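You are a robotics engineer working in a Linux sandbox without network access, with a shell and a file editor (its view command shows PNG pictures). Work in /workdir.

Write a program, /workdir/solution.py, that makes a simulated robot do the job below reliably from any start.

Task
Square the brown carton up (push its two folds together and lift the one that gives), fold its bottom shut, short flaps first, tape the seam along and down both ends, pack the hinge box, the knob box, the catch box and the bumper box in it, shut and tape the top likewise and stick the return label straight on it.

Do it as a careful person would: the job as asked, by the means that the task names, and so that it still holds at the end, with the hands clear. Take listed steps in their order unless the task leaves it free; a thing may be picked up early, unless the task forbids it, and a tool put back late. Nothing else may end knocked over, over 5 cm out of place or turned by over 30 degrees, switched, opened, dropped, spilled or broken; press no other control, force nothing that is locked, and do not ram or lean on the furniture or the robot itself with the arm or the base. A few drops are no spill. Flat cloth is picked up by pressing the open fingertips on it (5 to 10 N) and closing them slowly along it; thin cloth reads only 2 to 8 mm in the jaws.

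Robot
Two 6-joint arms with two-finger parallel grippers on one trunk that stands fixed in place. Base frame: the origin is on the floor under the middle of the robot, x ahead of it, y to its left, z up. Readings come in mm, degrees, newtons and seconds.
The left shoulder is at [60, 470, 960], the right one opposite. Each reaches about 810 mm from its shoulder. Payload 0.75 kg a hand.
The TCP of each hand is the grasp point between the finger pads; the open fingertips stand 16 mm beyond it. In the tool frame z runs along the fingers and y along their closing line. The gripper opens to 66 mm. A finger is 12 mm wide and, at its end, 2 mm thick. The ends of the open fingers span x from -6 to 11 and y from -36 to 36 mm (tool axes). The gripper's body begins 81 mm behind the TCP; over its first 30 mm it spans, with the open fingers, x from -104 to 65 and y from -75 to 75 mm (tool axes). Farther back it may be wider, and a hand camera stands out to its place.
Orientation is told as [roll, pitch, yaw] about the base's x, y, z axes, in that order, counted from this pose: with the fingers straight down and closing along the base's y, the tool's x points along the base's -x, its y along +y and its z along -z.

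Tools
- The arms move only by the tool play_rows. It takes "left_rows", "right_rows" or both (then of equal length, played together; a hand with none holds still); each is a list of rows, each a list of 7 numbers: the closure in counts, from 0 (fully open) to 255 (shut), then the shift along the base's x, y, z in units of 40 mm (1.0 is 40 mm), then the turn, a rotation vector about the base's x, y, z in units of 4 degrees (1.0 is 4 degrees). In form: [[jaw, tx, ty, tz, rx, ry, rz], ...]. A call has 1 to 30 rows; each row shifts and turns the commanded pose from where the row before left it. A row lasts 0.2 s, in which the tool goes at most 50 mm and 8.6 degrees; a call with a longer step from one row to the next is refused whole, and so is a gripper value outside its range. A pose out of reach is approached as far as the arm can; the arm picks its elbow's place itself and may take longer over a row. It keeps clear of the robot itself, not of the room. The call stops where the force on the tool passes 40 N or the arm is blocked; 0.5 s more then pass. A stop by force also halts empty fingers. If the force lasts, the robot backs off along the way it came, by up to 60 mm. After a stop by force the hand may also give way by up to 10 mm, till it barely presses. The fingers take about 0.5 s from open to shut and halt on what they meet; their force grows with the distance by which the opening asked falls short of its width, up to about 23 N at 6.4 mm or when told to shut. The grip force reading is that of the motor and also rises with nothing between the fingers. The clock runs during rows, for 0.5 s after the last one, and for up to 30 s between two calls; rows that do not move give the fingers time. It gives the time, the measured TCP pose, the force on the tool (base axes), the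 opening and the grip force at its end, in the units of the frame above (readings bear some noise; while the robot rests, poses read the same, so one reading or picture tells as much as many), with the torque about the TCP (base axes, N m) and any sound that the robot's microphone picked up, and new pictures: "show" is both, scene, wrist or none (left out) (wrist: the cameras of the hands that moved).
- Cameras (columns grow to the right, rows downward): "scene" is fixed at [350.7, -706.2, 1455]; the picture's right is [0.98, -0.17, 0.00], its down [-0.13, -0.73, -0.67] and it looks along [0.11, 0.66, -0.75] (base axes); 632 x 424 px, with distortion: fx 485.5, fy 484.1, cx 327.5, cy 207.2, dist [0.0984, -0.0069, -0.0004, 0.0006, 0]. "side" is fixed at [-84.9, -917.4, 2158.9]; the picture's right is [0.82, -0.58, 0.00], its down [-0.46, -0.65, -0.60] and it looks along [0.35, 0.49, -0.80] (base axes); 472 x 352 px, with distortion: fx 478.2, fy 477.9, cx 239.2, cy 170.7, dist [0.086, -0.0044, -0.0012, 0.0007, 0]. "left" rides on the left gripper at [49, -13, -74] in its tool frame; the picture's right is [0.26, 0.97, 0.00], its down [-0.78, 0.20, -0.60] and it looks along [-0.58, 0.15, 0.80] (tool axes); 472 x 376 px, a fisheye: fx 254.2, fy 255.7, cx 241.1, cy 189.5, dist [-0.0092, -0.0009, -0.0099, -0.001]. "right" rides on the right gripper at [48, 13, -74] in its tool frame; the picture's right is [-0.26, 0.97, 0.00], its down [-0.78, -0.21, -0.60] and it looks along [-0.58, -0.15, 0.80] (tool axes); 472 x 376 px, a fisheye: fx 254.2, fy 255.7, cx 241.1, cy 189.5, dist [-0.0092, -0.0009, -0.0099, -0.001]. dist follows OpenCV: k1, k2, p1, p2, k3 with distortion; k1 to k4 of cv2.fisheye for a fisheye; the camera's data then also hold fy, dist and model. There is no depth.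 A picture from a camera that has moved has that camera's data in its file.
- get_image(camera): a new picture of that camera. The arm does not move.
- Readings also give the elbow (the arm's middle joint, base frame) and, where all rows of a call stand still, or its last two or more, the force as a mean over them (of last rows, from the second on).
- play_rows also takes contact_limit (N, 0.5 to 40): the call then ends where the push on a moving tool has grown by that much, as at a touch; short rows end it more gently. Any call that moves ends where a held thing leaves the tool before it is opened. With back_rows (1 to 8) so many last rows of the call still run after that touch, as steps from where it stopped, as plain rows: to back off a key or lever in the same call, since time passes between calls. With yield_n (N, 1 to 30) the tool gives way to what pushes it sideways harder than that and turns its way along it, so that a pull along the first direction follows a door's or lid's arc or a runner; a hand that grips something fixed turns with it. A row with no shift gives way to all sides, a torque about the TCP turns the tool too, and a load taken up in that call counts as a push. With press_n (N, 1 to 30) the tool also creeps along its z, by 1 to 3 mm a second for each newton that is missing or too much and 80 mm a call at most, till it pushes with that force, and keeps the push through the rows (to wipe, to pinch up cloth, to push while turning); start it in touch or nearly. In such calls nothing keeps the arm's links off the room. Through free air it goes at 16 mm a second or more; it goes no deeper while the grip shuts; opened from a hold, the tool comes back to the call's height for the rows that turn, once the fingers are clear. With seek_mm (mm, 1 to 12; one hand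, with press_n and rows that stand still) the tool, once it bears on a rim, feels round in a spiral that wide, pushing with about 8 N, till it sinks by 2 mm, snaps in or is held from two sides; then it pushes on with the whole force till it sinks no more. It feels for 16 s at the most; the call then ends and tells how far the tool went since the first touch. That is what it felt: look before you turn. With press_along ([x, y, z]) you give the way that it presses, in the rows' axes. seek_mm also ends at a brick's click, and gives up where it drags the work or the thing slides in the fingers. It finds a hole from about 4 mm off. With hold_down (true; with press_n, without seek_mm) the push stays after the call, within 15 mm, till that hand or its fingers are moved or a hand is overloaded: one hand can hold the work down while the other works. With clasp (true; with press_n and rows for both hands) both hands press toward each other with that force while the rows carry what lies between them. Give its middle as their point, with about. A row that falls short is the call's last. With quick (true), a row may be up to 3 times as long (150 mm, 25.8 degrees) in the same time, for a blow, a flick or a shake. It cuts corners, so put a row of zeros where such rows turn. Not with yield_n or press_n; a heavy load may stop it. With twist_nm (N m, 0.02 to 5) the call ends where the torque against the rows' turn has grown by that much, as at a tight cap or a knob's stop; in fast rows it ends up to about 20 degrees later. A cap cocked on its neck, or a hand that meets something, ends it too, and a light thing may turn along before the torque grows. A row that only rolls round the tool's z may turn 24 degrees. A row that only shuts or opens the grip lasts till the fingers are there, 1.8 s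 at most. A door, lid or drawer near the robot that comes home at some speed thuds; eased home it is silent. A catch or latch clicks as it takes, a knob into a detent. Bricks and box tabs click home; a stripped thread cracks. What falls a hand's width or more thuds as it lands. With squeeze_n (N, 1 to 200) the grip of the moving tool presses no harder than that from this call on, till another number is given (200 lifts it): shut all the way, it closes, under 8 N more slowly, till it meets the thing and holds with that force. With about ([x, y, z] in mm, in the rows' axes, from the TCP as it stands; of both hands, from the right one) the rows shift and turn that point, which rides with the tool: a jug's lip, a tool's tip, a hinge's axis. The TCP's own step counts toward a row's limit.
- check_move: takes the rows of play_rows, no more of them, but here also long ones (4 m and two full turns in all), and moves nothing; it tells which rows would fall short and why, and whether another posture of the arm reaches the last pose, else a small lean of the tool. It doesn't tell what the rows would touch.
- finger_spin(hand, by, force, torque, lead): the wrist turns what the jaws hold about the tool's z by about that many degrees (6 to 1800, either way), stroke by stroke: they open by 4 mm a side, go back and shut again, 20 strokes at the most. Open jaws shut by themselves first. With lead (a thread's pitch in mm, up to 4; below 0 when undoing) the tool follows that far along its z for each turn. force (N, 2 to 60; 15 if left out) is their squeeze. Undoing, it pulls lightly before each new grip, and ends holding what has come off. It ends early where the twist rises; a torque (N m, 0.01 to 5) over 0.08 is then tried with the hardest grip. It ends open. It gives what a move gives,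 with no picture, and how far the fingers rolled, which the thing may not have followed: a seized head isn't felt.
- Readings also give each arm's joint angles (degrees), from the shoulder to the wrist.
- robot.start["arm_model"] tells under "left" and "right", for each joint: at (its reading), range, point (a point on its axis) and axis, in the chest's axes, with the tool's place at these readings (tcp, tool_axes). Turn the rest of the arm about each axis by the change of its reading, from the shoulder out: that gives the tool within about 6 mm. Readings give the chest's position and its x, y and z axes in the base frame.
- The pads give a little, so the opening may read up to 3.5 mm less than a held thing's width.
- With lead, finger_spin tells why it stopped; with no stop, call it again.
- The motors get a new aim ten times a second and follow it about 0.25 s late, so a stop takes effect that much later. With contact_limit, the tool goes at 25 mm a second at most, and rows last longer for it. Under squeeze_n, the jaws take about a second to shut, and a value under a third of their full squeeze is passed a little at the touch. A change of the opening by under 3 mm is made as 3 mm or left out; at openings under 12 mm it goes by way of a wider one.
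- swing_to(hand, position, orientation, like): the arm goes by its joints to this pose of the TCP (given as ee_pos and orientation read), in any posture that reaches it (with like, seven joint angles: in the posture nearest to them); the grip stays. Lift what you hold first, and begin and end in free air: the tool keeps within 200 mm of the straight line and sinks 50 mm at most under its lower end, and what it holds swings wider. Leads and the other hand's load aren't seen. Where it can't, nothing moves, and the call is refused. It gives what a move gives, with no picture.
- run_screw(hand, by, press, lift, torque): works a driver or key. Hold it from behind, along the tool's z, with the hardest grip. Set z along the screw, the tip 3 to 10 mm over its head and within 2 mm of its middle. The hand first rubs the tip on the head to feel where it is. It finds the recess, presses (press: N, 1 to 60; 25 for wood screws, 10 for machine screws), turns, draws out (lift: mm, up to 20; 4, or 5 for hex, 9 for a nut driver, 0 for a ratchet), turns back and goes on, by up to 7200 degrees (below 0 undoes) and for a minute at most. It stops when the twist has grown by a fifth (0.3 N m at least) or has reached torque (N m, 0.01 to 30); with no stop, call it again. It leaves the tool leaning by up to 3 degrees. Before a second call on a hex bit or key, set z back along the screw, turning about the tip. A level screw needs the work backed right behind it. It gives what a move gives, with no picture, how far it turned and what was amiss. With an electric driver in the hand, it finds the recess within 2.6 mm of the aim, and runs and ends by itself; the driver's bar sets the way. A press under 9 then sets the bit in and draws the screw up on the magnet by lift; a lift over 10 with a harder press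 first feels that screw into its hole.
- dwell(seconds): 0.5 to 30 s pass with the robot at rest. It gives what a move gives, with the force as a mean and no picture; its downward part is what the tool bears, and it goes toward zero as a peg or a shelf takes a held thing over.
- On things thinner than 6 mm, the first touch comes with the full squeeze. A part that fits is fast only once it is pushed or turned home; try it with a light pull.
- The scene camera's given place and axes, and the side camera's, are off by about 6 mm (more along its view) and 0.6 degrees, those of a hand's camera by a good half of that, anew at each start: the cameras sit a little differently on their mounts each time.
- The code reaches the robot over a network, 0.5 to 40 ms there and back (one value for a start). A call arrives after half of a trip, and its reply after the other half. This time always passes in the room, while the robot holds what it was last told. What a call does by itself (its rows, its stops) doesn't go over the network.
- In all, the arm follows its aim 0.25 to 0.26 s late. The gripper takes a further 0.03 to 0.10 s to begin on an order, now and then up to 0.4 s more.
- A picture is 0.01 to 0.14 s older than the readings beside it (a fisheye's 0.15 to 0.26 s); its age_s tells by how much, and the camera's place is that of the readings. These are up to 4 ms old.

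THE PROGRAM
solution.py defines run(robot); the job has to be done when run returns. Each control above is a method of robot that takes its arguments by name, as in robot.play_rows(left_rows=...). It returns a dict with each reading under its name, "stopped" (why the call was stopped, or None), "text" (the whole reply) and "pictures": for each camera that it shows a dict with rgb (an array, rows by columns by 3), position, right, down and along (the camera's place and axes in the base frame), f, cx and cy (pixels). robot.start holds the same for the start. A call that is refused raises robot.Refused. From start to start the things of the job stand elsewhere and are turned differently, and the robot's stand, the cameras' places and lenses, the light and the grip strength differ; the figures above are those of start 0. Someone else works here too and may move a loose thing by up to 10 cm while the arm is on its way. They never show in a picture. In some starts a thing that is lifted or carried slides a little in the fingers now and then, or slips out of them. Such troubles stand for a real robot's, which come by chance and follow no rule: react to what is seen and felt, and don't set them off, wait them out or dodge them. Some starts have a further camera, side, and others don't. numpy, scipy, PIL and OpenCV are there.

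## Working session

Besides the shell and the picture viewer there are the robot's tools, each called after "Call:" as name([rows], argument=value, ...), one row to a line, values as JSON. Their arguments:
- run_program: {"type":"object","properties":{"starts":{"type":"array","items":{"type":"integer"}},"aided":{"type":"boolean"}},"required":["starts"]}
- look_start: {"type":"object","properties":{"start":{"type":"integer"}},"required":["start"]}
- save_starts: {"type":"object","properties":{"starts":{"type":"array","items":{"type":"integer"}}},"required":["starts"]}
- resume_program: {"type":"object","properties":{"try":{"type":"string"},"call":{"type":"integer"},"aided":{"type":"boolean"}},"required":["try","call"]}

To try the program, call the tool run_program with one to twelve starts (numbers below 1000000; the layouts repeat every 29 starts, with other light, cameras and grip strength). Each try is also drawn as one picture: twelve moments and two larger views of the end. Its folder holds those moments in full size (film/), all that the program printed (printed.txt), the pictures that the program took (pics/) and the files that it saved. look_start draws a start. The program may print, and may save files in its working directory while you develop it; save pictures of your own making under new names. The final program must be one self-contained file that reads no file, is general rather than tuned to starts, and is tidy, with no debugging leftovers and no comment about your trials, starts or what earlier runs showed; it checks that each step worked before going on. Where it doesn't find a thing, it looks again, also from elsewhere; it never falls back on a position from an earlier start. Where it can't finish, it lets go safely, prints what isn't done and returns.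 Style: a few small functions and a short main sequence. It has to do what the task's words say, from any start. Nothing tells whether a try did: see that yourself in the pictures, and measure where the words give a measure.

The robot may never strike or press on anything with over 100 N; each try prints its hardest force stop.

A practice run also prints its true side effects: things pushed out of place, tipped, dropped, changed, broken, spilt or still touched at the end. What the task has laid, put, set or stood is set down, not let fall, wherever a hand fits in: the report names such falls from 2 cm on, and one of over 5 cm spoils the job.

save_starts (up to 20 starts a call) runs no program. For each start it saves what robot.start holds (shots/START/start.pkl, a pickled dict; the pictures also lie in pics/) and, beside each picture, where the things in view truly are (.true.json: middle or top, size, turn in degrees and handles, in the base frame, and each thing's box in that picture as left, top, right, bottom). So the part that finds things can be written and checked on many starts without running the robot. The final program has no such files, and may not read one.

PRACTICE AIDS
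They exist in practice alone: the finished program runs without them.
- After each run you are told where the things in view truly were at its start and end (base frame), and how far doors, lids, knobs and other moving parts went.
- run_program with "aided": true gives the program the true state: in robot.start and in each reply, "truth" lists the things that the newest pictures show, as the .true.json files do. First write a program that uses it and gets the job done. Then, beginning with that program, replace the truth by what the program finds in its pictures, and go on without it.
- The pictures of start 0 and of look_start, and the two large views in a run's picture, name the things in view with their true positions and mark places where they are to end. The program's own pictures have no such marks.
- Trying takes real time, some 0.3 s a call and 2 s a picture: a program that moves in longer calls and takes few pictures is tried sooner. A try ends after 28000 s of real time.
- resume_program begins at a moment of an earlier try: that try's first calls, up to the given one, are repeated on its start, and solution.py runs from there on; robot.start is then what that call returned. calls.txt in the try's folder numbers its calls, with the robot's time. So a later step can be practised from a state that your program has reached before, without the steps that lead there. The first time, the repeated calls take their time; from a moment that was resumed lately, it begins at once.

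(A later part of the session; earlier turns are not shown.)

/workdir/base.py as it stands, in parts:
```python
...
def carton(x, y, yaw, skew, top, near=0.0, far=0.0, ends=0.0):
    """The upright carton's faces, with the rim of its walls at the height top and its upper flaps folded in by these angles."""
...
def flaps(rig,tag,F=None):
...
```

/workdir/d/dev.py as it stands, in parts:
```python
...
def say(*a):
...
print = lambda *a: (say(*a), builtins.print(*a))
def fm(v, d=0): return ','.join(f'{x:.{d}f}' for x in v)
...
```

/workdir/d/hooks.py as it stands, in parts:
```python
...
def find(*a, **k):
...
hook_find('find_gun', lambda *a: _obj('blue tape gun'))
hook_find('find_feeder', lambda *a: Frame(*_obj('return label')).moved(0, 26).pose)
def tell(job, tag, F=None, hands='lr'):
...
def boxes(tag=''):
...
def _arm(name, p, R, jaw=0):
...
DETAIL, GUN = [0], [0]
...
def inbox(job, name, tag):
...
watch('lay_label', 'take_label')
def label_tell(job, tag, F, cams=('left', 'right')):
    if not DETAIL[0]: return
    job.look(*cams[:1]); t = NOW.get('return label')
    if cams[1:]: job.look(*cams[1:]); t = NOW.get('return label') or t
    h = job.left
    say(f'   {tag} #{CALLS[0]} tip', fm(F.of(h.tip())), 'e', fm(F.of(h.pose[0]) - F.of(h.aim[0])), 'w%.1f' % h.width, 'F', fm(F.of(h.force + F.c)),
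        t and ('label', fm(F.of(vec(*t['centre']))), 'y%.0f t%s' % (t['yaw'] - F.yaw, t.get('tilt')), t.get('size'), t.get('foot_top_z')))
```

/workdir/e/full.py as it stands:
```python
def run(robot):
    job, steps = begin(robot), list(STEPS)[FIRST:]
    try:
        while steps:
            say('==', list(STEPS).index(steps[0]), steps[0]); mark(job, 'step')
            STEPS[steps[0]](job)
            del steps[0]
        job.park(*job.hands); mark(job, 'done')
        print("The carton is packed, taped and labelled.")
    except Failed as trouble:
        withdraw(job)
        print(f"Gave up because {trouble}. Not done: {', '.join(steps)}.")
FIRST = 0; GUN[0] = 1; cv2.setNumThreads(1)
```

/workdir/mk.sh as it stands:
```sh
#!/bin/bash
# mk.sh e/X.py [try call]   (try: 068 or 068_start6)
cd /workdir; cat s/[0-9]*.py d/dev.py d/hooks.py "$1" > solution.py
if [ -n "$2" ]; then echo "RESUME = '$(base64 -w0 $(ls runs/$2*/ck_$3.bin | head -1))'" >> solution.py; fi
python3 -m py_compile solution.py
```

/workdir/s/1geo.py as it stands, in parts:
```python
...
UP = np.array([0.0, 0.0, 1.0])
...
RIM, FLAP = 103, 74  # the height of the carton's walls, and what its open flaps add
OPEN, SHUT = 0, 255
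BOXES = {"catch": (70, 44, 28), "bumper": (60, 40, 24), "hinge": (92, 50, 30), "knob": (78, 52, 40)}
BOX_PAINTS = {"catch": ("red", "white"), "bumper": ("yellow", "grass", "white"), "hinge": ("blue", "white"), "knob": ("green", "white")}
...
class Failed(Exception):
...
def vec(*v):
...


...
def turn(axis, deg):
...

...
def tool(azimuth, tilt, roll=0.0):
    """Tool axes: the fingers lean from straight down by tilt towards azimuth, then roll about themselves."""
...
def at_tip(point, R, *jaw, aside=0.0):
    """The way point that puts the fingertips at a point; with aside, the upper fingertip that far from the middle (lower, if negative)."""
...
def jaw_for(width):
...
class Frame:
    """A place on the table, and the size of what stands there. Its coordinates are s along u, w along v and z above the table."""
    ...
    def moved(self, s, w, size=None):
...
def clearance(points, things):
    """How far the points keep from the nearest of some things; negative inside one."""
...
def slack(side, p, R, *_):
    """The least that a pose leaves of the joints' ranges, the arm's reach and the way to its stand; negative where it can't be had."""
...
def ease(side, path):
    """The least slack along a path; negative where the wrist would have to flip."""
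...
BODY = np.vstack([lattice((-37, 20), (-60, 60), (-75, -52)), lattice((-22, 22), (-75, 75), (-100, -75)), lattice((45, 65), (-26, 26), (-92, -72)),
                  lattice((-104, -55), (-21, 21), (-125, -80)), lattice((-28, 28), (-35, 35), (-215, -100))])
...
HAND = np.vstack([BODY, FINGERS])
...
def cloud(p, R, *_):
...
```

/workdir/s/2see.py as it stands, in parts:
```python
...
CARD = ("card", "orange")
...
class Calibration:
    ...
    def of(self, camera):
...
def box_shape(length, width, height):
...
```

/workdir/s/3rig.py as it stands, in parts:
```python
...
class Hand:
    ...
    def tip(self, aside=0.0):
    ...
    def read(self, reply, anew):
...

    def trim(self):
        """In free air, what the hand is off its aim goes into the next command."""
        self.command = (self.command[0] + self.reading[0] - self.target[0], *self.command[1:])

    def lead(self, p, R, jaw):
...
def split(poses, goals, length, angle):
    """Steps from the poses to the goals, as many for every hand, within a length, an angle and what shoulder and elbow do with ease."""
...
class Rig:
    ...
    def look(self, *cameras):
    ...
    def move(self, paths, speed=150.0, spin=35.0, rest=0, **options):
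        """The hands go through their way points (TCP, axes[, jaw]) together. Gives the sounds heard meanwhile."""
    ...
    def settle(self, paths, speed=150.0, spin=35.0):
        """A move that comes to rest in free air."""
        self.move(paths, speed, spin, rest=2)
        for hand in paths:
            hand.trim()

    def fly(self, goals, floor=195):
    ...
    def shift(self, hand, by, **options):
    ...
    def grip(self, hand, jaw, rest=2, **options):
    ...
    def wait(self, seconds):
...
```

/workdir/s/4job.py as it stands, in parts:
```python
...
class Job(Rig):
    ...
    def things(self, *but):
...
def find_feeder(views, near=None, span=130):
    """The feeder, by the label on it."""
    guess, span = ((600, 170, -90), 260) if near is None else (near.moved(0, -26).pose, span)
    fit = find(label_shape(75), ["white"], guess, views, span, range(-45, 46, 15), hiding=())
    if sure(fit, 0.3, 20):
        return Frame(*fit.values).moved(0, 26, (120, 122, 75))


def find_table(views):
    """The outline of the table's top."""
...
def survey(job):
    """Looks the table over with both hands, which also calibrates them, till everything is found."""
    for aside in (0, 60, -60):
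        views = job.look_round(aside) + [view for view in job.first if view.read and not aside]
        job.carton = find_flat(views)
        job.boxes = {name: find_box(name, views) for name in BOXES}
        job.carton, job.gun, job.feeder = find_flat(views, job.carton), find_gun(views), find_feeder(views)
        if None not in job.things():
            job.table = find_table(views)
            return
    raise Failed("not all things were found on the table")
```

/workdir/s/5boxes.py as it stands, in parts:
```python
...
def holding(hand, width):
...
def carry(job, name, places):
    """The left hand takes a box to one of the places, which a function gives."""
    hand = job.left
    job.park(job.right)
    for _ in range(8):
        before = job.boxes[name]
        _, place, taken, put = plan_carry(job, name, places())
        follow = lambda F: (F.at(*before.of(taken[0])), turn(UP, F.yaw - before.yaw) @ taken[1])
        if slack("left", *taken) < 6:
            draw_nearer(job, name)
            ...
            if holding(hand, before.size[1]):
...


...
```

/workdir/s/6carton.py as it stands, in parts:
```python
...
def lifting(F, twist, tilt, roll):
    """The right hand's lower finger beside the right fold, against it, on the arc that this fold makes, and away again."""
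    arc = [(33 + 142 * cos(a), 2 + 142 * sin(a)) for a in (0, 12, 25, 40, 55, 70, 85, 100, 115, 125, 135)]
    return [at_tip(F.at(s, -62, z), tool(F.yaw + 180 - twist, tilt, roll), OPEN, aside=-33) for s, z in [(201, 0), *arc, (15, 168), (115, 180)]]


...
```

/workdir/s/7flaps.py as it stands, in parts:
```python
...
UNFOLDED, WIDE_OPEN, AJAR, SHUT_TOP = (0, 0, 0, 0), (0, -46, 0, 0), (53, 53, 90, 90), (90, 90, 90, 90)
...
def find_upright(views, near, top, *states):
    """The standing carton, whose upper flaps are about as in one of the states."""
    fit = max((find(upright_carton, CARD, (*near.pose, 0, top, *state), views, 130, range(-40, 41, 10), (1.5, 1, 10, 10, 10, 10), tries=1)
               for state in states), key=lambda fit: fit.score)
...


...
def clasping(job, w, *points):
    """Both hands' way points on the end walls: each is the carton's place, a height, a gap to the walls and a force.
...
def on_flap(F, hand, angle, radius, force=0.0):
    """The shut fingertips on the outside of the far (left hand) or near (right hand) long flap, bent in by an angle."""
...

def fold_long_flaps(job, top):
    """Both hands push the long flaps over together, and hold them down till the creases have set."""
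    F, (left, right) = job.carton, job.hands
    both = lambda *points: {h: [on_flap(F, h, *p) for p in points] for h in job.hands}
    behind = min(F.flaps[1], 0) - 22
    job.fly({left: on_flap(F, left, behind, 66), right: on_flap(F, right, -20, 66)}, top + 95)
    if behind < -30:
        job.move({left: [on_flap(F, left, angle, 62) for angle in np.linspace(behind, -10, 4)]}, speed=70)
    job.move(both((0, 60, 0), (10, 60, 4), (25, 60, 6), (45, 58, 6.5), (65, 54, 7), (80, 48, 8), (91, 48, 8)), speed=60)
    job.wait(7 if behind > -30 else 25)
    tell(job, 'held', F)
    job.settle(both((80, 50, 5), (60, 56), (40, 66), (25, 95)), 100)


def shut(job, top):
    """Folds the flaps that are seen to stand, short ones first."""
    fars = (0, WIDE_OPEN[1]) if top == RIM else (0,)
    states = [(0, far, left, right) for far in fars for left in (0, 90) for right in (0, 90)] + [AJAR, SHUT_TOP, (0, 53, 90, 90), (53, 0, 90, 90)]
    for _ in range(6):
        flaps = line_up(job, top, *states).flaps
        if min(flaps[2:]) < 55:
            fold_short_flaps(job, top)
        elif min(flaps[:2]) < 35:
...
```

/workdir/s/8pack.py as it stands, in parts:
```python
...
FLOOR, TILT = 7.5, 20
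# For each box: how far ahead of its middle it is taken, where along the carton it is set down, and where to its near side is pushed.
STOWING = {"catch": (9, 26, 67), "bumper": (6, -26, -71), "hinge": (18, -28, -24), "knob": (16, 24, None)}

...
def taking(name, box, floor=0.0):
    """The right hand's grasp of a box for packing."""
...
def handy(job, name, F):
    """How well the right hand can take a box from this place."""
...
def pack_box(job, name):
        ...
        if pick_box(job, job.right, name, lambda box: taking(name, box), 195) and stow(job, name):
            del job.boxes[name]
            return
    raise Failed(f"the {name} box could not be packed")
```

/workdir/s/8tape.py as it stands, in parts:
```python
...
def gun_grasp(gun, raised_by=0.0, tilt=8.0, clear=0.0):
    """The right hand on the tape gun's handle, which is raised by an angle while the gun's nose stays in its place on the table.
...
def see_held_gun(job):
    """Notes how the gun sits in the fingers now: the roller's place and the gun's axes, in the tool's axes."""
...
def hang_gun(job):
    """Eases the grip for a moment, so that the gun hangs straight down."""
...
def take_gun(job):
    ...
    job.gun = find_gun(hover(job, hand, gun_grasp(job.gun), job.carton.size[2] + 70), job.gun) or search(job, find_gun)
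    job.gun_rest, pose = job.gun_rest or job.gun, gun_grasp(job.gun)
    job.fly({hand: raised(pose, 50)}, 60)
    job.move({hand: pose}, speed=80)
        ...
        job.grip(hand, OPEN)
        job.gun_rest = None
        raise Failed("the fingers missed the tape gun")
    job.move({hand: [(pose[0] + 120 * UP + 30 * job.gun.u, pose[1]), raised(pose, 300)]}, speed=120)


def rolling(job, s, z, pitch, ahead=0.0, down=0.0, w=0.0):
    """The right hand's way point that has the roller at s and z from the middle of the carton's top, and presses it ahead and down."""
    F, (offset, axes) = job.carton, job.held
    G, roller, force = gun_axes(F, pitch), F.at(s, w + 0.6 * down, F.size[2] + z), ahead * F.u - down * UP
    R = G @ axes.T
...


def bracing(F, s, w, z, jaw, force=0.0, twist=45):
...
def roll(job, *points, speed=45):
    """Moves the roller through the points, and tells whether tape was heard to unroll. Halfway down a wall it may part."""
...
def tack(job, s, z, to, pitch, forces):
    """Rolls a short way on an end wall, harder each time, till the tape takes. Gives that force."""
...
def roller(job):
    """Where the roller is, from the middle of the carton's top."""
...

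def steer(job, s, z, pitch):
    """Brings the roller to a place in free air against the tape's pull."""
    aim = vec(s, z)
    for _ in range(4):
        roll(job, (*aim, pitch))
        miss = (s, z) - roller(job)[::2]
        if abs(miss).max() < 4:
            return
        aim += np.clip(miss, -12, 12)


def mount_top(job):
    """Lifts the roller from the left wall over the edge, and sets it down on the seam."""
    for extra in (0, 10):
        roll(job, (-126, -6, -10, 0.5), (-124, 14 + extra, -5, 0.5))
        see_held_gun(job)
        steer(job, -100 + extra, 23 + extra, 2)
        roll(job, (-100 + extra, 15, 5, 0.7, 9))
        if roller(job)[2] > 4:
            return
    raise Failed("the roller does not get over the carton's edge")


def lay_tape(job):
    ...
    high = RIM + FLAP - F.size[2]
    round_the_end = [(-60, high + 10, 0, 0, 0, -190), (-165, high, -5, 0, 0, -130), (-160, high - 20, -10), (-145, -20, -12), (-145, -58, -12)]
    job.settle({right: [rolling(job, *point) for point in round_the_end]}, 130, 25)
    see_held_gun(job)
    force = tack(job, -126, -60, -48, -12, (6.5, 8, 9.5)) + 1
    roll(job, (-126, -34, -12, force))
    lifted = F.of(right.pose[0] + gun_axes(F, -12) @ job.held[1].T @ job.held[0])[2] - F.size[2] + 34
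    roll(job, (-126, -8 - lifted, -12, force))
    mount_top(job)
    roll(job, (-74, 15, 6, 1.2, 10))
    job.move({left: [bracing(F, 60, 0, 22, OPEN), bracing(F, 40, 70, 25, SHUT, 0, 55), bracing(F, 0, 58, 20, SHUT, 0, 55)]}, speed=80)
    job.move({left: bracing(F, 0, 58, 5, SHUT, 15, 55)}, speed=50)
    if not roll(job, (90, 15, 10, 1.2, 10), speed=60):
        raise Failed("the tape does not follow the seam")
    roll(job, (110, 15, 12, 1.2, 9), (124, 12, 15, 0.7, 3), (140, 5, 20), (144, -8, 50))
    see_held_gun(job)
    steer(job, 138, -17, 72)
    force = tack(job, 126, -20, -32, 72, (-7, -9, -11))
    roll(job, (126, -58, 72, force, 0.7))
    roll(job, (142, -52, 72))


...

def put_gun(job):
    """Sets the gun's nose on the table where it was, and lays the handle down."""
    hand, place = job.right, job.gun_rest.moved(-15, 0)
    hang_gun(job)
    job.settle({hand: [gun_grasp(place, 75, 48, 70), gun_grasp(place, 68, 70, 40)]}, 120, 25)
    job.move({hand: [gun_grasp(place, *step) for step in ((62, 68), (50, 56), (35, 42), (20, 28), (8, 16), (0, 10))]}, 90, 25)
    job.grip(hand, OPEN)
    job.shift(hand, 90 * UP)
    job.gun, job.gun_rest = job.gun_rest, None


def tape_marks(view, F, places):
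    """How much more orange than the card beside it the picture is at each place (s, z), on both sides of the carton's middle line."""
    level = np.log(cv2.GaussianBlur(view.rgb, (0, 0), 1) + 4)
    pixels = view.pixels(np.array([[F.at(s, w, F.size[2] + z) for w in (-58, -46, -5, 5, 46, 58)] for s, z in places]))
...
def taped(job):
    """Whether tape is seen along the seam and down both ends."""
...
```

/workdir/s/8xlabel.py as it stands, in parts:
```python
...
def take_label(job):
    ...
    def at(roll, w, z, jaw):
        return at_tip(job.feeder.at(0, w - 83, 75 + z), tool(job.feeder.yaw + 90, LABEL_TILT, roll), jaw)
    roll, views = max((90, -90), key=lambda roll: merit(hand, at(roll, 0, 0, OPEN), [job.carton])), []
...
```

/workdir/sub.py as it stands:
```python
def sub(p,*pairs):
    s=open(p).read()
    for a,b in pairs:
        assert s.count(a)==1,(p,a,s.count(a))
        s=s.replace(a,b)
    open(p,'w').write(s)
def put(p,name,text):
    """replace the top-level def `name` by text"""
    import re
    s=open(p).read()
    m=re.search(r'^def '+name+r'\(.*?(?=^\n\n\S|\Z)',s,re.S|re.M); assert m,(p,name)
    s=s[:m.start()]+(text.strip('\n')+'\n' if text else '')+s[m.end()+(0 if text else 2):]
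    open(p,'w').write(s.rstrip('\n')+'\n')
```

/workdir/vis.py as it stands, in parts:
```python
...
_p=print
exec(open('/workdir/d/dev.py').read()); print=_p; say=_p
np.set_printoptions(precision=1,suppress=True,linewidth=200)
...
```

```bash
cd /workdir; cp -r s s_110; python3 - <<'E'
from sub import *
sub('s/3rig.py',
('''    def trim(self):
        """In free air, what the hand is off its aim goes into the next command."""
        self.command = (self.command[0] + self.reading[0] - self.target[0], *self.command[1:])
''','''    def trim(self, off):
        """What the hand is off its aim in free air goes into the next command."""
        self.command = (self.command[0] + off, *self.command[1:])
'''),
('            hand.trim()\n','            hand.trim(hand.reading[0] - hand.target[0])\n'),
('''            short = re.findall(r"short by ([\\d.]+) mm and ([\\d.]+) degrees", reply["text"])
            stop = reply["stopped"] or ("out of reach" if any(float(mm) > 12 or float(deg) > 6 for mm, deg in short) else None)
''','''            short = re.findall(r"short by ([\\d.]+) mm and ([\\d.]+) degrees", reply["text"])
            off = max(np.linalg.norm(reply[h.name + "_ee_pos"] - h.command[0]) for h in paths)
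            stop = reply["stopped"] or ("out of reach" if any(float(mm) > 12 or float(deg) > 6 or off > 45 for mm, deg in short) else None)
'''))
sub('s/4job.py',
('near.moved(0, -26).pose','near.moved(0, -15).pose'),
('.moved(0, 26, (120, 122, 75))','.moved(0, 15, (120, 144, 77))'),
('"""The feeder, by the label on it."""','"""The feeder with the end of the label that stands out from it, found by that label."""'),
('            job.table = find_table(views)\n','            job.table, job.gun_rest = find_table(views), job.gun\n'))
sub('d/dev.py',(".moved(0, 26).pose",".moved(0, 15).pose"))
sub('s/8xlabel.py',('w - 83, 75 + z','w - 72, 75 + z'))
sub('s/5boxes.py',('''        if slack("left", *taken) < 6:''','''        if slack("left", *taken) < 6 or clearance(cloud(*taken), job.things(before)) < -2:'''))
sub('s/6carton.py',('100, 115, 125, 135)','100, 115, 128, 140)'))
sub('s/7flaps.py',('(1.5, 1, 10, 10, 10, 10)','(4, 1, 10, 10, 10, 10)'))
put('s/7flaps.py','fold_long_flaps','''
def fold_long_flaps(job, top):
    """The hands push the long flaps over, and hold them down till the creases have set. On the bottom they push together, as the empty
    carton would tip. On the top the left hand first backs the carton up, as its flap has grown softer than the other."""
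    F, (left, right) = job.carton, job.hands
    along = lambda hand, *points: [on_flap(F, hand, *p) for p in points]
    fold = (0, 60), (10, 60, 4), (25, 60, 6), (45, 58, 6.5), (65, 54, 7), (80, 48, 8), (91, 48, 8)
    behind = min(F.flaps[1], 0) - 22
    job.fly({left: on_flap(F, left, behind, 66), right: on_flap(F, right, -20, 66)}, top + 95)
    if top == RIM:
        job.move({left: along(left, (behind * 0.7, 55), (-25, 40), (-10, 10), (0, -8))}, speed=70)
        job.move({right: along(right, *fold)}, speed=60)
        job.move({left: along(left, (-8, 20), (-5, 55), *fold)}, speed=60)
    else:
        job.move({h: along(h, *fold) for h in job.hands}, speed=60)
    job.wait(25 if top == RIM else 7)
    tell(job, 'held', F)
    job.settle({h: along(h, (80, 50, 5), (60, 56), (40, 66), (25, 95)) for h in job.hands}, 100)
''')
sub('s/8pack.py',('''STOWING = {"catch": (9, 26, 67), "bumper": (6, -26, -71), "hinge": (18, -28, -24), "knob": (16, 24, None)}''',
'''STOWING = {"catch": (9, -26, -67), "bumper": (6, 27, 71), "hinge": (18, -28, -22), "knob": (16, 25, None)}'''))
put('s/8pack.py','stow','''
def over_floor(job, name, s, up):
    """The right hand's pose that holds a box this far along the carton, and this high above its floor."""
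    F = job.carton
    return taking(name, Frame(*F.at(s, 31 - STOWING[name][0], 0)[:2], F.yaw + 90, job.boxes[name].size), FLOOR + up)


def push_aside(job, name):
    """The shut fingers push a box towards its end wall. The left hand backs that wall up if it can, or else the carton may slide along."""
    F, (left, right), push = job.carton, job.hands, STOWING[name][2]
    way, backing = np.sign(push), clasping(job, 0, (F, 140, 45, 0), (F, 55, 25, 0), (F, 55, 2, 0))[left]
    track = [(-8 * way, 52, 0), (-8 * way, 17, 5), ((push - 8 * way) / 2, 17, 20), (push, 17, 25), (push - 12 * way, 25, 20), (0, 60, 0)]
    job.grip(right, SHUT)
    if way < 0:
        job.fly({left: backing[0]}, 140)
        job.move({left: backing[1:]}, speed=90)
    job.move({right: [at_tip(F.at(s, 30, z), turn(F.v, -way * lean) @ tool(F.yaw + 90, TILT)) for s, z, lean in track]}, speed=70)
    inbox(job, name, 'pushed')
    if way < 0:
        job.move({left: backing[1::-1]})


def see_packed(job, name):
    """The hand comes out and looks. Gives the place of the box along the carton."""
    job.settle({job.right: [over_floor(job, name, 0, 70), (*over_floor(job, name, 0, 190), OPEN)]})
    views, size, (_, s, push) = job.look("right", *job.fixed), job.boxes[name].size, STOWING[name]
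    job.carton = F = find_upright(views, job.carton, RIM, WIDE_OPEN) or job.carton
    guess = (*F.at(s + (push or 0) / 3, 25, 0)[:2], F.yaw + 90, FLOOR)
    fit = find(box_shape(*size), BOX_PAINTS[name], guess, views[:1], 60, range(-20, 21, 10), (2,), ("dark", *CARD))
    say('   packed', name, fm(F.of(vec(*fit.values[:2], 0))[:2]), '%.0f %.2f/%d' % (fit.values[2] - F.yaw - 90, fit.share, fit.agreed))
    return F.of(vec(*fit.values[:2], 0))[0]


def stow(job, name):
    """Lowers the held box into the carton, lets it go on the floor and pushes it aside. False if it has left the fingers."""
    hand, size, (_, s, push) = job.right, job.boxes[name].size, STOWING[name]
    at = lambda s, up: over_floor(job, name, s, up)
    job.fly({hand: at(0, 205)}, 215)
    F = find_upright(job.look("right", *job.fixed), job.carton, RIM, WIDE_OPEN)
    if not F:
        raise Failed("the carton is not seen below the box")
    job.carton = F
    job.settle({hand: at(0, 190)})
    inbox(job, name, 'over')
    if not holding(hand, size[1]):
        return False
    job.settle({hand: [at(0, 110), at(0.3 * s, 62), at(s, 48)]}, 90)
    inbox(job, name, 'in')
    job.move({hand: at(s, -2)}, speed=50, rest=1)
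    inbox(job, name, 'down')
    job.grip(hand, jaw_for(min(size[1] + 10, 66)))
    job.move({hand: at(s, 32)}, speed=80)
    inbox(job, name, 'free')
    if push:
        push_aside(job, name)
    see_packed(job, name)
    return True
''')
sub('s/8pack.py',('''    for _ in range(6):
        if handy(''','''    for _ in range(6):
        if clearance(job.boxes[name].c[None], [job.carton]) < 0:
            break
        if handy('''),
('''            del job.boxes[name]
            return
    raise Failed(f"the {name} box could not be packed")''','''            break
    else:
        raise Failed(f"the {name} box could not be packed")
    del job.boxes[name]'''))
T='s/8tape.py'
sub(T,('''    job.gun_rest, pose = job.gun_rest or job.gun, gun_grasp(job.gun)
''','''    pose = gun_grasp(job.gun)
'''),('''        job.gun_rest = None
''',''),('w + 0.6 * down','w + 0.7 * down'))
put(T,'steer','''
def steer(job, s, z, pitch):
    """Brings the roller to a place in free air, and trims the arm till it is there."""
    F = job.carton
    for _ in range(3):
        roll(job, (s, z, pitch))
        off = roller(job) - (s, 0, z)
        if abs(off).max() < 4:
            return
        job.right.trim(F.at(*np.clip(off, -12, 12)) - F.c)
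''')
put(T,'mount_top','''
def mount_top(job):
    """Lifts the roller from the left wall over the edge, and sets it down on the seam."""
    for extra in (0, 10):
        roll(job, (-126, -4, -10, 0.5), (-126, 26 + extra, -5))
        see_held_gun(job)
        steer(job, -105 + extra, 23 + extra, 2)
        roll(job, (-105 + extra, 14, 5, 0, 9))
        if roller(job)[2] > 4:
            return
    raise Failed("the roller does not get over the carton's edge")
''')
sub(T,('''(-145, -20, -12), (-145, -58, -12)]
    job.settle({right: [rolling(job, *point) for point in round_the_end]}, 130, 25)
    see_held_gun(job)
    force = tack(job, -126, -60, -48, -12, (6.5, 8, 9.5)) + 1
    roll(job, (-126, -34, -12, force))
''','''(-145, -20, -12), (-145, -50, -12)]
    job.move({right: [rolling(job, *point) for point in round_the_end]}, 130, 25, rest=2)
    see_held_gun(job)
    steer(job, -145, -50, -12)
    force = tack(job, -126, -50, -38, -12, (6.5, 8, 9.5)) + 1
    roll(job, (-126, -24, -12, force))
'''),('- F.size[2] + 34','- F.size[2] + 24'),
('roll(job, (-74, 15, 6, 1.2, 10))','roll(job, (-66, 14, 6, 0.3, 9))'),
('(90, 15, 10, 1.2, 10)','(90, 14, 10, 0.3, 9)'),
('(110, 15, 12, 1.2, 9), (124, 12, 15, 0.7, 3), (140, 5, 20), (144, -8, 50)','(110, 14, 12, 0.3, 8), (126, 13, 15, 0.3, 3), (142, 10, 20), (144, 0, 50)'),
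('steer(job, 138, -17, 72)','steer(job, 138, -10, 73)'),
('tack(job, 126, -20, -32, 72,','tack(job, 126, -10, -22, 73,'),
('roll(job, (126, -58, 72, force, 0.7))','roll(job, (126, -49, 73, force, 0.7))'),
('roll(job, (142, -52, 72))','roll(job, (142, -44, 73))'),
('''    shut(job, top)
    F = job.carton
''','''    shut(job, top)
    if min(job.carton.flaps[:2]) > 75 and taped(job):
        return
    F = job.carton
'''))
put(T,'put_gun','''
def put_gun(job):
    """Sets the gun's nose on the table where it was, and lays the handle down; a little turned, if the wrist needs that."""
    hand, steps = job.right, ((75, 48, 70), (68, 70, 40), (62, 68), (50, 56), (35, 42), (20, 28), (8, 16), (0, 10))
    laying = lambda F: [gun_grasp(F.moved(-15, 0), *step) for step in steps]
    places = [Frame(*(job.gun_rest.pose + (0, 0, by)), job.gun_rest.size) for by in (0, 9, -9, 18, -18)]
    place = max(places, key=lambda F: min(ease("right", laying(F)), 9))
    hang_gun(job)
    job.settle({hand: laying(place)[:2]}, 120, 25)
    job.move({hand: laying(place)[2:]}, 90, 25)
    job.grip(hand, OPEN)
    job.shift(hand, 90 * UP)
    job.gun = place
''')
E
cat > t_fl.py <<'E'
from vis import *
exec(open('d/dev.py').read().split("from scipy.spatial import cKDTree")[1].split("_move =")[0]); from scipy.spatial import cKDTree
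class L: name='left'
class Rr: name='right'
def dist(a,b): return int(cKDTree(_arm('left',*a[:3])).query(_arm('right',*b[:3]))[0].min())
F=Frame(380,-75,-50,(227,157,103)); fold = (0, 60), (10, 60, 4), (25, 60, 6), (45, 58, 6.5), (65, 54, 7), (80, 48, 8), (91, 48, 8)
print([dist(on_flap(F,L,0,-8),on_flap(F,Rr,*p)) for p in fold],[dist(on_flap(F,L,*p),on_flap(F,Rr,*fold[-1])) for p in ((-8,20),(-5,55),*fold)])
print([int(slack('left',*on_flap(F,L,*p))) for p in ((-74,66),(-52,55),(-25,40),(-10,10),(0,-8))])
c=F.of(_arm('left',*on_flap(F,L,0,-8)))[:len(HAND)]; c=c[(c[:,2]>103)&(c[:,2]<180)]; print('flap angle',np.degrees(np.arctan2(77-c[:,1],c[:,2]-103)).max())
F=Frame(395,-145,-50,(227,157,103))
class J: hands=(L,Rr)
B=clasping(J,0,(F, 140, 45, 0), (F, 55, 25, 0), (F, 55, 2, 0))[L]; print([int(slack('left',*b)) for b in B])
for b in B:
    r=taking('catch',Frame(*F.at(-26,22,0)[:2],F.yaw+90,BOXES['catch']),FLOOR+32); c=F.of(_arm('left',*b))
    print(dist(b,(*r,SHUT)),'in flap',c[(c[:,2]<180)&(abs(c[:,1])<78)][:,0].max().round(), 'low',c[:,2].min().round())
E
python3 t_fl.py
```

```text
Traceback (most recent call last):
  File "<stdin>", line 22, in <module>
  File "/workdir/sub.py", line 4, in sub
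    assert s.count(a)==1,(p,a,s.count(a))
           ^^^^^^^^^^^^^
AssertionError: ('d/dev.py', '.moved(0, 26).pose', 0)
Traceback (most recent call last):
  File "/workdir/t_fl.py", line 2, in <module>
    exec(open('d/dev.py').read().split("from scipy.spatial import cKDTree")[1].split("_move =")[0]); from scipy.spatial import cKDTree
         ~~~~~~~~~~~~~~~~~~~~~~~~~~~~~~~~~~~~~~~~~~~~~~~~~~~~~~~~~~~~~~~~~~^^^
IndexError: list index out of range
```

```bash
cd /workdir; ls -t /tmp/bash_jobs.*/ | head -3; D=$(ls -td /tmp/bash_jobs.*/* | sed -n 2p); ls $D; grep -l "def push_aside" -r /tmp/bash_jobs.* /tmp/*.sh 2>/dev/null | head
```

```text
67f35594cc55
P
P1
P2
P3
P4
__pycache__
base.py
d
e
exp
geo.py
guns.json
last.sh
last_old.sh
lg.sh
mk.sh
mont.py
pics
pk.py
runs
s
s_110
shots
solution.py
src
start0
sub.py
t_a.py
t_cal.py
t_cal2.py
t_cal3.py
t_cl.py
t_cl2.py
t_cl3.py
t_col.py
t_col2.py
t_f.py
t_f2.py
t_fit.py
t_fl.py
t_g1.py
t_g2.py
t_g3.py
t_g4.py
t_gun.py
t_id.py
t_id2.py
t_js.py
t_k.py
t_kin.py
t_kp.py
t_kp2.py
t_lag.py
t_lay.py
t_lay2.py
t_p1.py
t_p2.py
t_p3.py
t_p4.py
t_p5.py
t_p6.py
t_pack.py
t_pack2.py
t_pg.py
t_r1.py
t_r2.py
t_r3.py
t_r4.py
t_r5.py
t_s1.py
t_s2.py
t_shape.py
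t_st.py
t_tape.py
t_tape2.py
t_truth.py
t_v1.py
t_view.py
t_x.py
tl.py
tp.sh
v
vis.py
```

```bash
cd /workdir; python3 - <<'E'
s=open('sub.py').read().replace("        assert s.count(a)==1,(p,a,s.count(a))\n","        if s.count(a)!=1: print('!! NOT APPLIED',p,repr(a[:70]),s.count(a)); continue\n"); open('sub.py','w').write(s)
E
sed -i 's#d/dev.py#d/hooks.py#' t_fl.py; python3 - <<'E'
from sub import *
sub('d/hooks.py',(".moved(0, 26).pose",".moved(0, 15).pose"))
sub('s/8xlabel.py',('w - 83, 75 + z','w - 72, 75 + z'))
sub('s/5boxes.py',('''        if slack("left", *taken) < 6:''','''        if slack("left", *taken) < 6 or clearance(cloud(*taken), job.things(before)) < -2:'''))
sub('s/6carton.py',('100, 115, 125, 135)','100, 115, 128, 140)'))
sub('s/7flaps.py',('(1.5, 1, 10, 10, 10, 10)','(4, 1, 10, 10, 10, 10)'))
put('s/7flaps.py','fold_long_flaps','''
def fold_long_flaps(job, top):
    """The hands push the long flaps over, and hold them down till the creases have set. On the bottom they push together, as the empty
    carton would tip. On the top the left hand first backs the carton up, as its flap has grown softer than the other."""
    F, (left, right) = job.carton, job.hands
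    along = lambda hand, *points: [on_flap(F, hand, *p) for p in points]
    fold = (0, 60), (10, 60, 4), (25, 60, 6), (45, 58, 6.5), (65, 54, 7), (80, 48, 8), (91, 48, 8)
    behind = min(F.flaps[1], 0) - 22
    job.fly({left: on_flap(F, left, behind, 66), right: on_flap(F, right, -20, 66)}, top + 95)
    if top == RIM:
        job.move({left: along(left, (behind * 0.7, 55), (-25, 40), (-10, 10), (0, -8))}, speed=70)
        job.move({right: along(right, *fold)}, speed=60)
        job.move({left: along(left, (-8, 20), (-5, 55), *fold)}, speed=60)
    else:
        job.move({h: along(h, *fold) for h in job.hands}, speed=60)
    job.wait(25 if top == RIM else 7)
    tell(job, 'held', F)
    job.settle({h: along(h, (80, 50, 5), (60, 56), (40, 66), (25, 95)) for h in job.hands}, 100)
''')
sub('s/8pack.py',('''STOWING = {"catch": (9, 26, 67), "bumper": (6, -26, -71), "hinge": (18, -28, -24), "knob": (16, 24, None)}''',
'''STOWING = {"catch": (9, -26, -67), "bumper": (6, 27, 71), "hinge": (18, -28, -22), "knob": (16, 25, None)}'''))
put('s/8pack.py','stow','''
def over_floor(job, name, s, up):
    """The right hand's pose that holds a box this far along the carton, and this high above its floor."""
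    F = job.carton
    return taking(name, Frame(*F.at(s, 31 - STOWING[name][0], 0)[:2], F.yaw + 90, job.boxes[name].size), FLOOR + up)


def push_aside(job, name):
    """The shut fingers push a box towards its end wall. The left hand backs that wall up if it can, or else the carton may slide along."""
    F, (left, right), push = job.carton, job.hands, STOWING[name][2]
    way, backing = np.sign(push), clasping(job, 0, (F, 140, 45, 0), (F, 55, 25, 0), (F, 55, 2, 0))[left]
    track = [(-8 * way, 52, 0), (-8 * way, 17, 5), ((push - 8 * way) / 2, 17, 20), (push, 17, 25), (push - 12 * way, 25, 20), (0, 60, 0)]
    job.grip(right, SHUT)
    if way < 0:
        job.fly({left: backing[0]}, 140)
        job.move({left: backing[1:]}, speed=90)
    job.move({right: [at_tip(F.at(s, 30, z), turn(F.v, -way * lean) @ tool(F.yaw + 90, TILT)) for s, z, lean in track]}, speed=70)
    inbox(job, name, 'pushed')
    if way < 0:
        job.move({left: backing[1::-1]})


def see_packed(job, name):
    """The hand comes out and looks. Gives the place of the box along the carton."""
    job.settle({job.right: [over_floor(job, name, 0, 70), (*over_floor(job, name, 0, 190), OPEN)]})
    views, size, (_, s, push) = job.look("right", *job.fixed), job.boxes[name].size, STOWING[name]
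    job.carton = F = find_upright(views, job.carton, RIM, WIDE_OPEN) or job.carton
    guess = (*F.at(s + (push or 0) / 3, 25, 0)[:2], F.yaw + 90, FLOOR)
    fit = find(box_shape(*size), BOX_PAINTS[name], guess, views[:1], 60, range(-20, 21, 10), (2,), ("dark", *CARD))
    say('   packed', name, fm(F.of(vec(*fit.values[:2], 0))[:2]), '%.0f %.2f/%d' % (fit.values[2] - F.yaw - 90, fit.share, fit.agreed))
    return F.of(vec(*fit.values[:2], 0))[0]


def stow(job, name):
    """Lowers the held box into the carton, lets it go on the floor and pushes it aside. False if it has left the fingers."""
    hand, size, (_, s, push) = job.right, job.boxes[name].size, STOWING[name]
    at = lambda s, up: over_floor(job, name, s, up)
    job.fly({hand: at(0, 205)}, 215)
    F = find_upright(job.look("right", *job.fixed), job.carton, RIM, WIDE_OPEN)
    if not F:
        raise Failed("the carton is not seen below the box")
    job.carton = F
    job.settle({hand: at(0, 190)})
    inbox(job, name, 'over')
    if not holding(hand, size[1]):
        return False
    job.settle({hand: [at(0, 110), at(0.3 * s, 62), at(s, 48)]}, 90)
    inbox(job, name, 'in')
    job.move({hand: at(s, -2)}, speed=50, rest=1)
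    inbox(job, name, 'down')
    job.grip(hand, jaw_for(min(size[1] + 10, 66)))
    job.move({hand: at(s, 32)}, speed=80)
    inbox(job, name, 'free')
    if push:
        push_aside(job, name)
    see_packed(job, name)
    return True
''')
sub('s/8pack.py',('''    for _ in range(6):
        if handy(''','''    for _ in range(6):
        if clearance(job.boxes[name].c[None], [job.carton]) < 0:
            break
        if handy('''),
('''            del job.boxes[name]
            return
    raise Failed(f"the {name} box could not be packed")''','''            break
    else:
        raise Failed(f"the {name} box could not be packed")
    del job.boxes[name]'''))
T='s/8tape.py'
sub(T,('''    job.gun_rest, pose = job.gun_rest or job.gun, gun_grasp(job.gun)
''','''    pose = gun_grasp(job.gun)
'''),('''        job.gun_rest = None
''',''),('w + 0.6 * down','w + 0.7 * down'))
put(T,'steer','''
def steer(job, s, z, pitch):
    """Brings the roller to a place in free air, and trims the arm till it is there."""
    F = job.carton
    for _ in range(3):
        roll(job, (s, z, pitch))
        off = roller(job) - (s, 0, z)
        if abs(off).max() < 4:
            return
        job.right.trim(F.at(*np.clip(off, -12, 12)) - F.c)
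''')
put(T,'mount_top','''
def mount_top(job):
    """Lifts the roller from the left wall over the edge, and sets it down on the seam."""
    for extra in (0, 10):
        roll(job, (-126, -4, -10, 0.5), (-126, 26 + extra, -5))
        see_held_gun(job)
        steer(job, -105 + extra, 23 + extra, 2)
        roll(job, (-105 + extra, 14, 5, 0, 9))
        if roller(job)[2] > 4:
            return
    raise Failed("the roller does not get over the carton's edge")
''')
sub(T,('''(-145, -20, -12), (-145, -58, -12)]
    job.settle({right: [rolling(job, *point) for point in round_the_end]}, 130, 25)
    see_held_gun(job)
    force = tack(job, -126, -60, -48, -12, (6.5, 8, 9.5)) + 1
    roll(job, (-126, -34, -12, force))
''','''(-145, -20, -12), (-145, -50, -12)]
    job.move({right: [rolling(job, *point) for point in round_the_end]}, 130, 25, rest=2)
    see_held_gun(job)
    steer(job, -145, -50, -12)
    force = tack(job, -126, -50, -38, -12, (6.5, 8, 9.5)) + 1
    roll(job, (-126, -24, -12, force))
'''),('- F.size[2] + 34','- F.size[2] + 24'),
('roll(job, (-74, 15, 6, 1.2, 10))','roll(job, (-66, 14, 6, 0.3, 9))'),
('(90, 15, 10, 1.2, 10)','(90, 14, 10, 0.3, 9)'),
('(110, 15, 12, 1.2, 9), (124, 12, 15, 0.7, 3), (140, 5, 20), (144, -8, 50)','(110, 14, 12, 0.3, 8), (126, 13, 15, 0.3, 3), (142, 10, 20), (144, 0, 50)'),
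('steer(job, 138, -17, 72)','steer(job, 138, -10, 73)'),
('tack(job, 126, -20, -32, 72,','tack(job, 126, -10, -22, 73,'),
('roll(job, (126, -58, 72, force, 0.7))','roll(job, (126, -49, 73, force, 0.7))'),
('roll(job, (142, -52, 72))','roll(job, (142, -44, 73))'),
('''    shut(job, top)
    F = job.carton
''','''    shut(job, top)
    if min(job.carton.flaps[:2]) > 75 and taped(job):
        return
    F = job.carton
'''))
put(T,'put_gun','''
def put_gun(job):
    """Sets the gun's nose on the table where it was, and lays the handle down; a little turned, if the wrist needs that."""
    hand, steps = job.right, ((75, 48, 70), (68, 70, 40), (62, 68), (50, 56), (35, 42), (20, 28), (8, 16), (0, 10))
    laying = lambda F: [gun_grasp(F.moved(-15, 0), *step) for step in steps]
    places = [Frame(*(job.gun_rest.pose + (0, 0, by)), job.gun_rest.size) for by in (0, 9, -9, 18, -18)]
    place = max(places, key=lambda F: min(ease("right", laying(F)), 9))
    hang_gun(job)
    job.settle({hand: laying(place)[:2]}, 120, 25)
    job.move({hand: laying(place)[2:]}, 90, 25)
    job.grip(hand, OPEN)
    job.shift(hand, 90 * UP)
    job.gun = place
''')
E
python3 t_fl.py
```

```text
[136, 127, 111, 89, 72, 70, 70] [78, 77, 73, 52, 37, 30, 17, 13, 18]
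[21, 24, 25, 24, 22]
flap angle 19.474936888417268
[20, -3, 10]
52 in flap -154.0 low 133.0
25 in flap -127.0 low 48.0
4 in flap -104.0 low 48.0
```

```bash
cd /workdir; cat >> t_fl.py <<'E'
res=[]
for z in (60,75,90):
  for az in (-30,-15,0,15):
    for tilt in (42,50,58):
      for roll in (-35,0,35,90,-90):
        R=tool(F.yaw+az,tilt,roll); b=at_tip(F.at(-115,0,z),R,SHUT); c=F.of(_arm('left',*b))[:len(BODY)]
        sl=min(slack('left',*at_tip(G.at(-113-o,0,zz),R)) for G in (F,F.moved(20,0),F.moved(-10,0)) for o,zz in ((2,z),(25,z),(45,140)))
        res.append((min(sl,dist(b,(*r,SHUT))-10,-113-c[(c[:,2]<180)&(abs(c[:,1])<78)][:,0].max()+8,c[:,2].min()),z,az,tilt,roll,int(sl)))
for x in sorted(res,reverse=True)[:8]: print(x)
E
python3 t_fl.py | tail -8
```

```text
(np.float64(10.169495927002174), 90, -30, 58, 0, 10)
(np.float64(10.169495927002174), 90, -30, 58, -35, 10)
(np.float64(10.169495927002174), 90, -30, 58, -90, 10)
(np.float64(10.169495927002174), 75, -30, 58, 0, 10)
(np.float64(10.169495927002174), 75, -30, 58, -35, 10)
(np.float64(10.169495927002174), 75, -30, 58, -90, 10)
(np.float64(10.169495927002174), 60, -30, 58, 0, 10)
(np.float64(10.169495927002174), 60, -30, 58, -35, 10)
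```

```bash
cd /workdir; cat >> t_fl.py <<'E'
print([x for x in res if x[2]==-30 and x[3]==50 and x[4]==0])
for tw in (30,40,45):
    b=bracing(F,-115,0,-23,SHUT,0,tw); c=F.of(_arm('left',*b))[:len(BODY)]
    print(tw,[int(slack('left',*bracing(F,-113-o,0,z,SHUT,0,tw))) for o,z in ((2,-23),(25,-23),(45,40))],dist(b,(*r,SHUT)),c[(c[:,2]<180)&(abs(c[:,1])<78)][:,0].max(),c[:,2].min())
E
python3 t_fl.py | tail -4
```

```text
[(np.float64(4.325296624399783), 60, -30, 50, 0, 4), (np.float64(4.325296624399783), 75, -30, 50, 0, 4), (np.float64(4.325296624399783), 90, -30, 50, 0, 4)]
30 [5, 5, 4] 29 -109.51534370411032 86.7724208496818
40 [14, 14, 15] 24 -98.11783802875745 86.7724208496818
45 [19, 19, 20] 21 -92.59028744348129 86.77242084968191
```

```bash
cd /workdir; python3 - <<'E'
from sub import *
sub('s/8pack.py',('''    way, backing = np.sign(push), clasping(job, 0, (F, 140, 45, 0), (F, 55, 25, 0), (F, 55, 2, 0))[left]
''','''    way, backing = np.sign(push), [at_tip(F.at(s, 0, z), tool(F.yaw - 35, 58), SHUT) for s, z in ((-160, 140), (-140, 80), (-115, 80))]
'''))
sub('s/7flaps.py',('''    for _ in range(6):
        flaps =''','''    for _ in range(5):
        flaps ='''))
sub('d/hooks.py',("def label_tell(job, tag, F, cams=('left', 'right')):\n    if not DETAIL[0]: return","def label_tell(job, tag, F, cams=('left', 'right')):\n    if not DETAIL[0] and not GUN[0]: return"))
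E
./mk.sh e/full.py; python3 -m pyflakes solution.py 2>/dev/null | head
```

```text
(no output)
```

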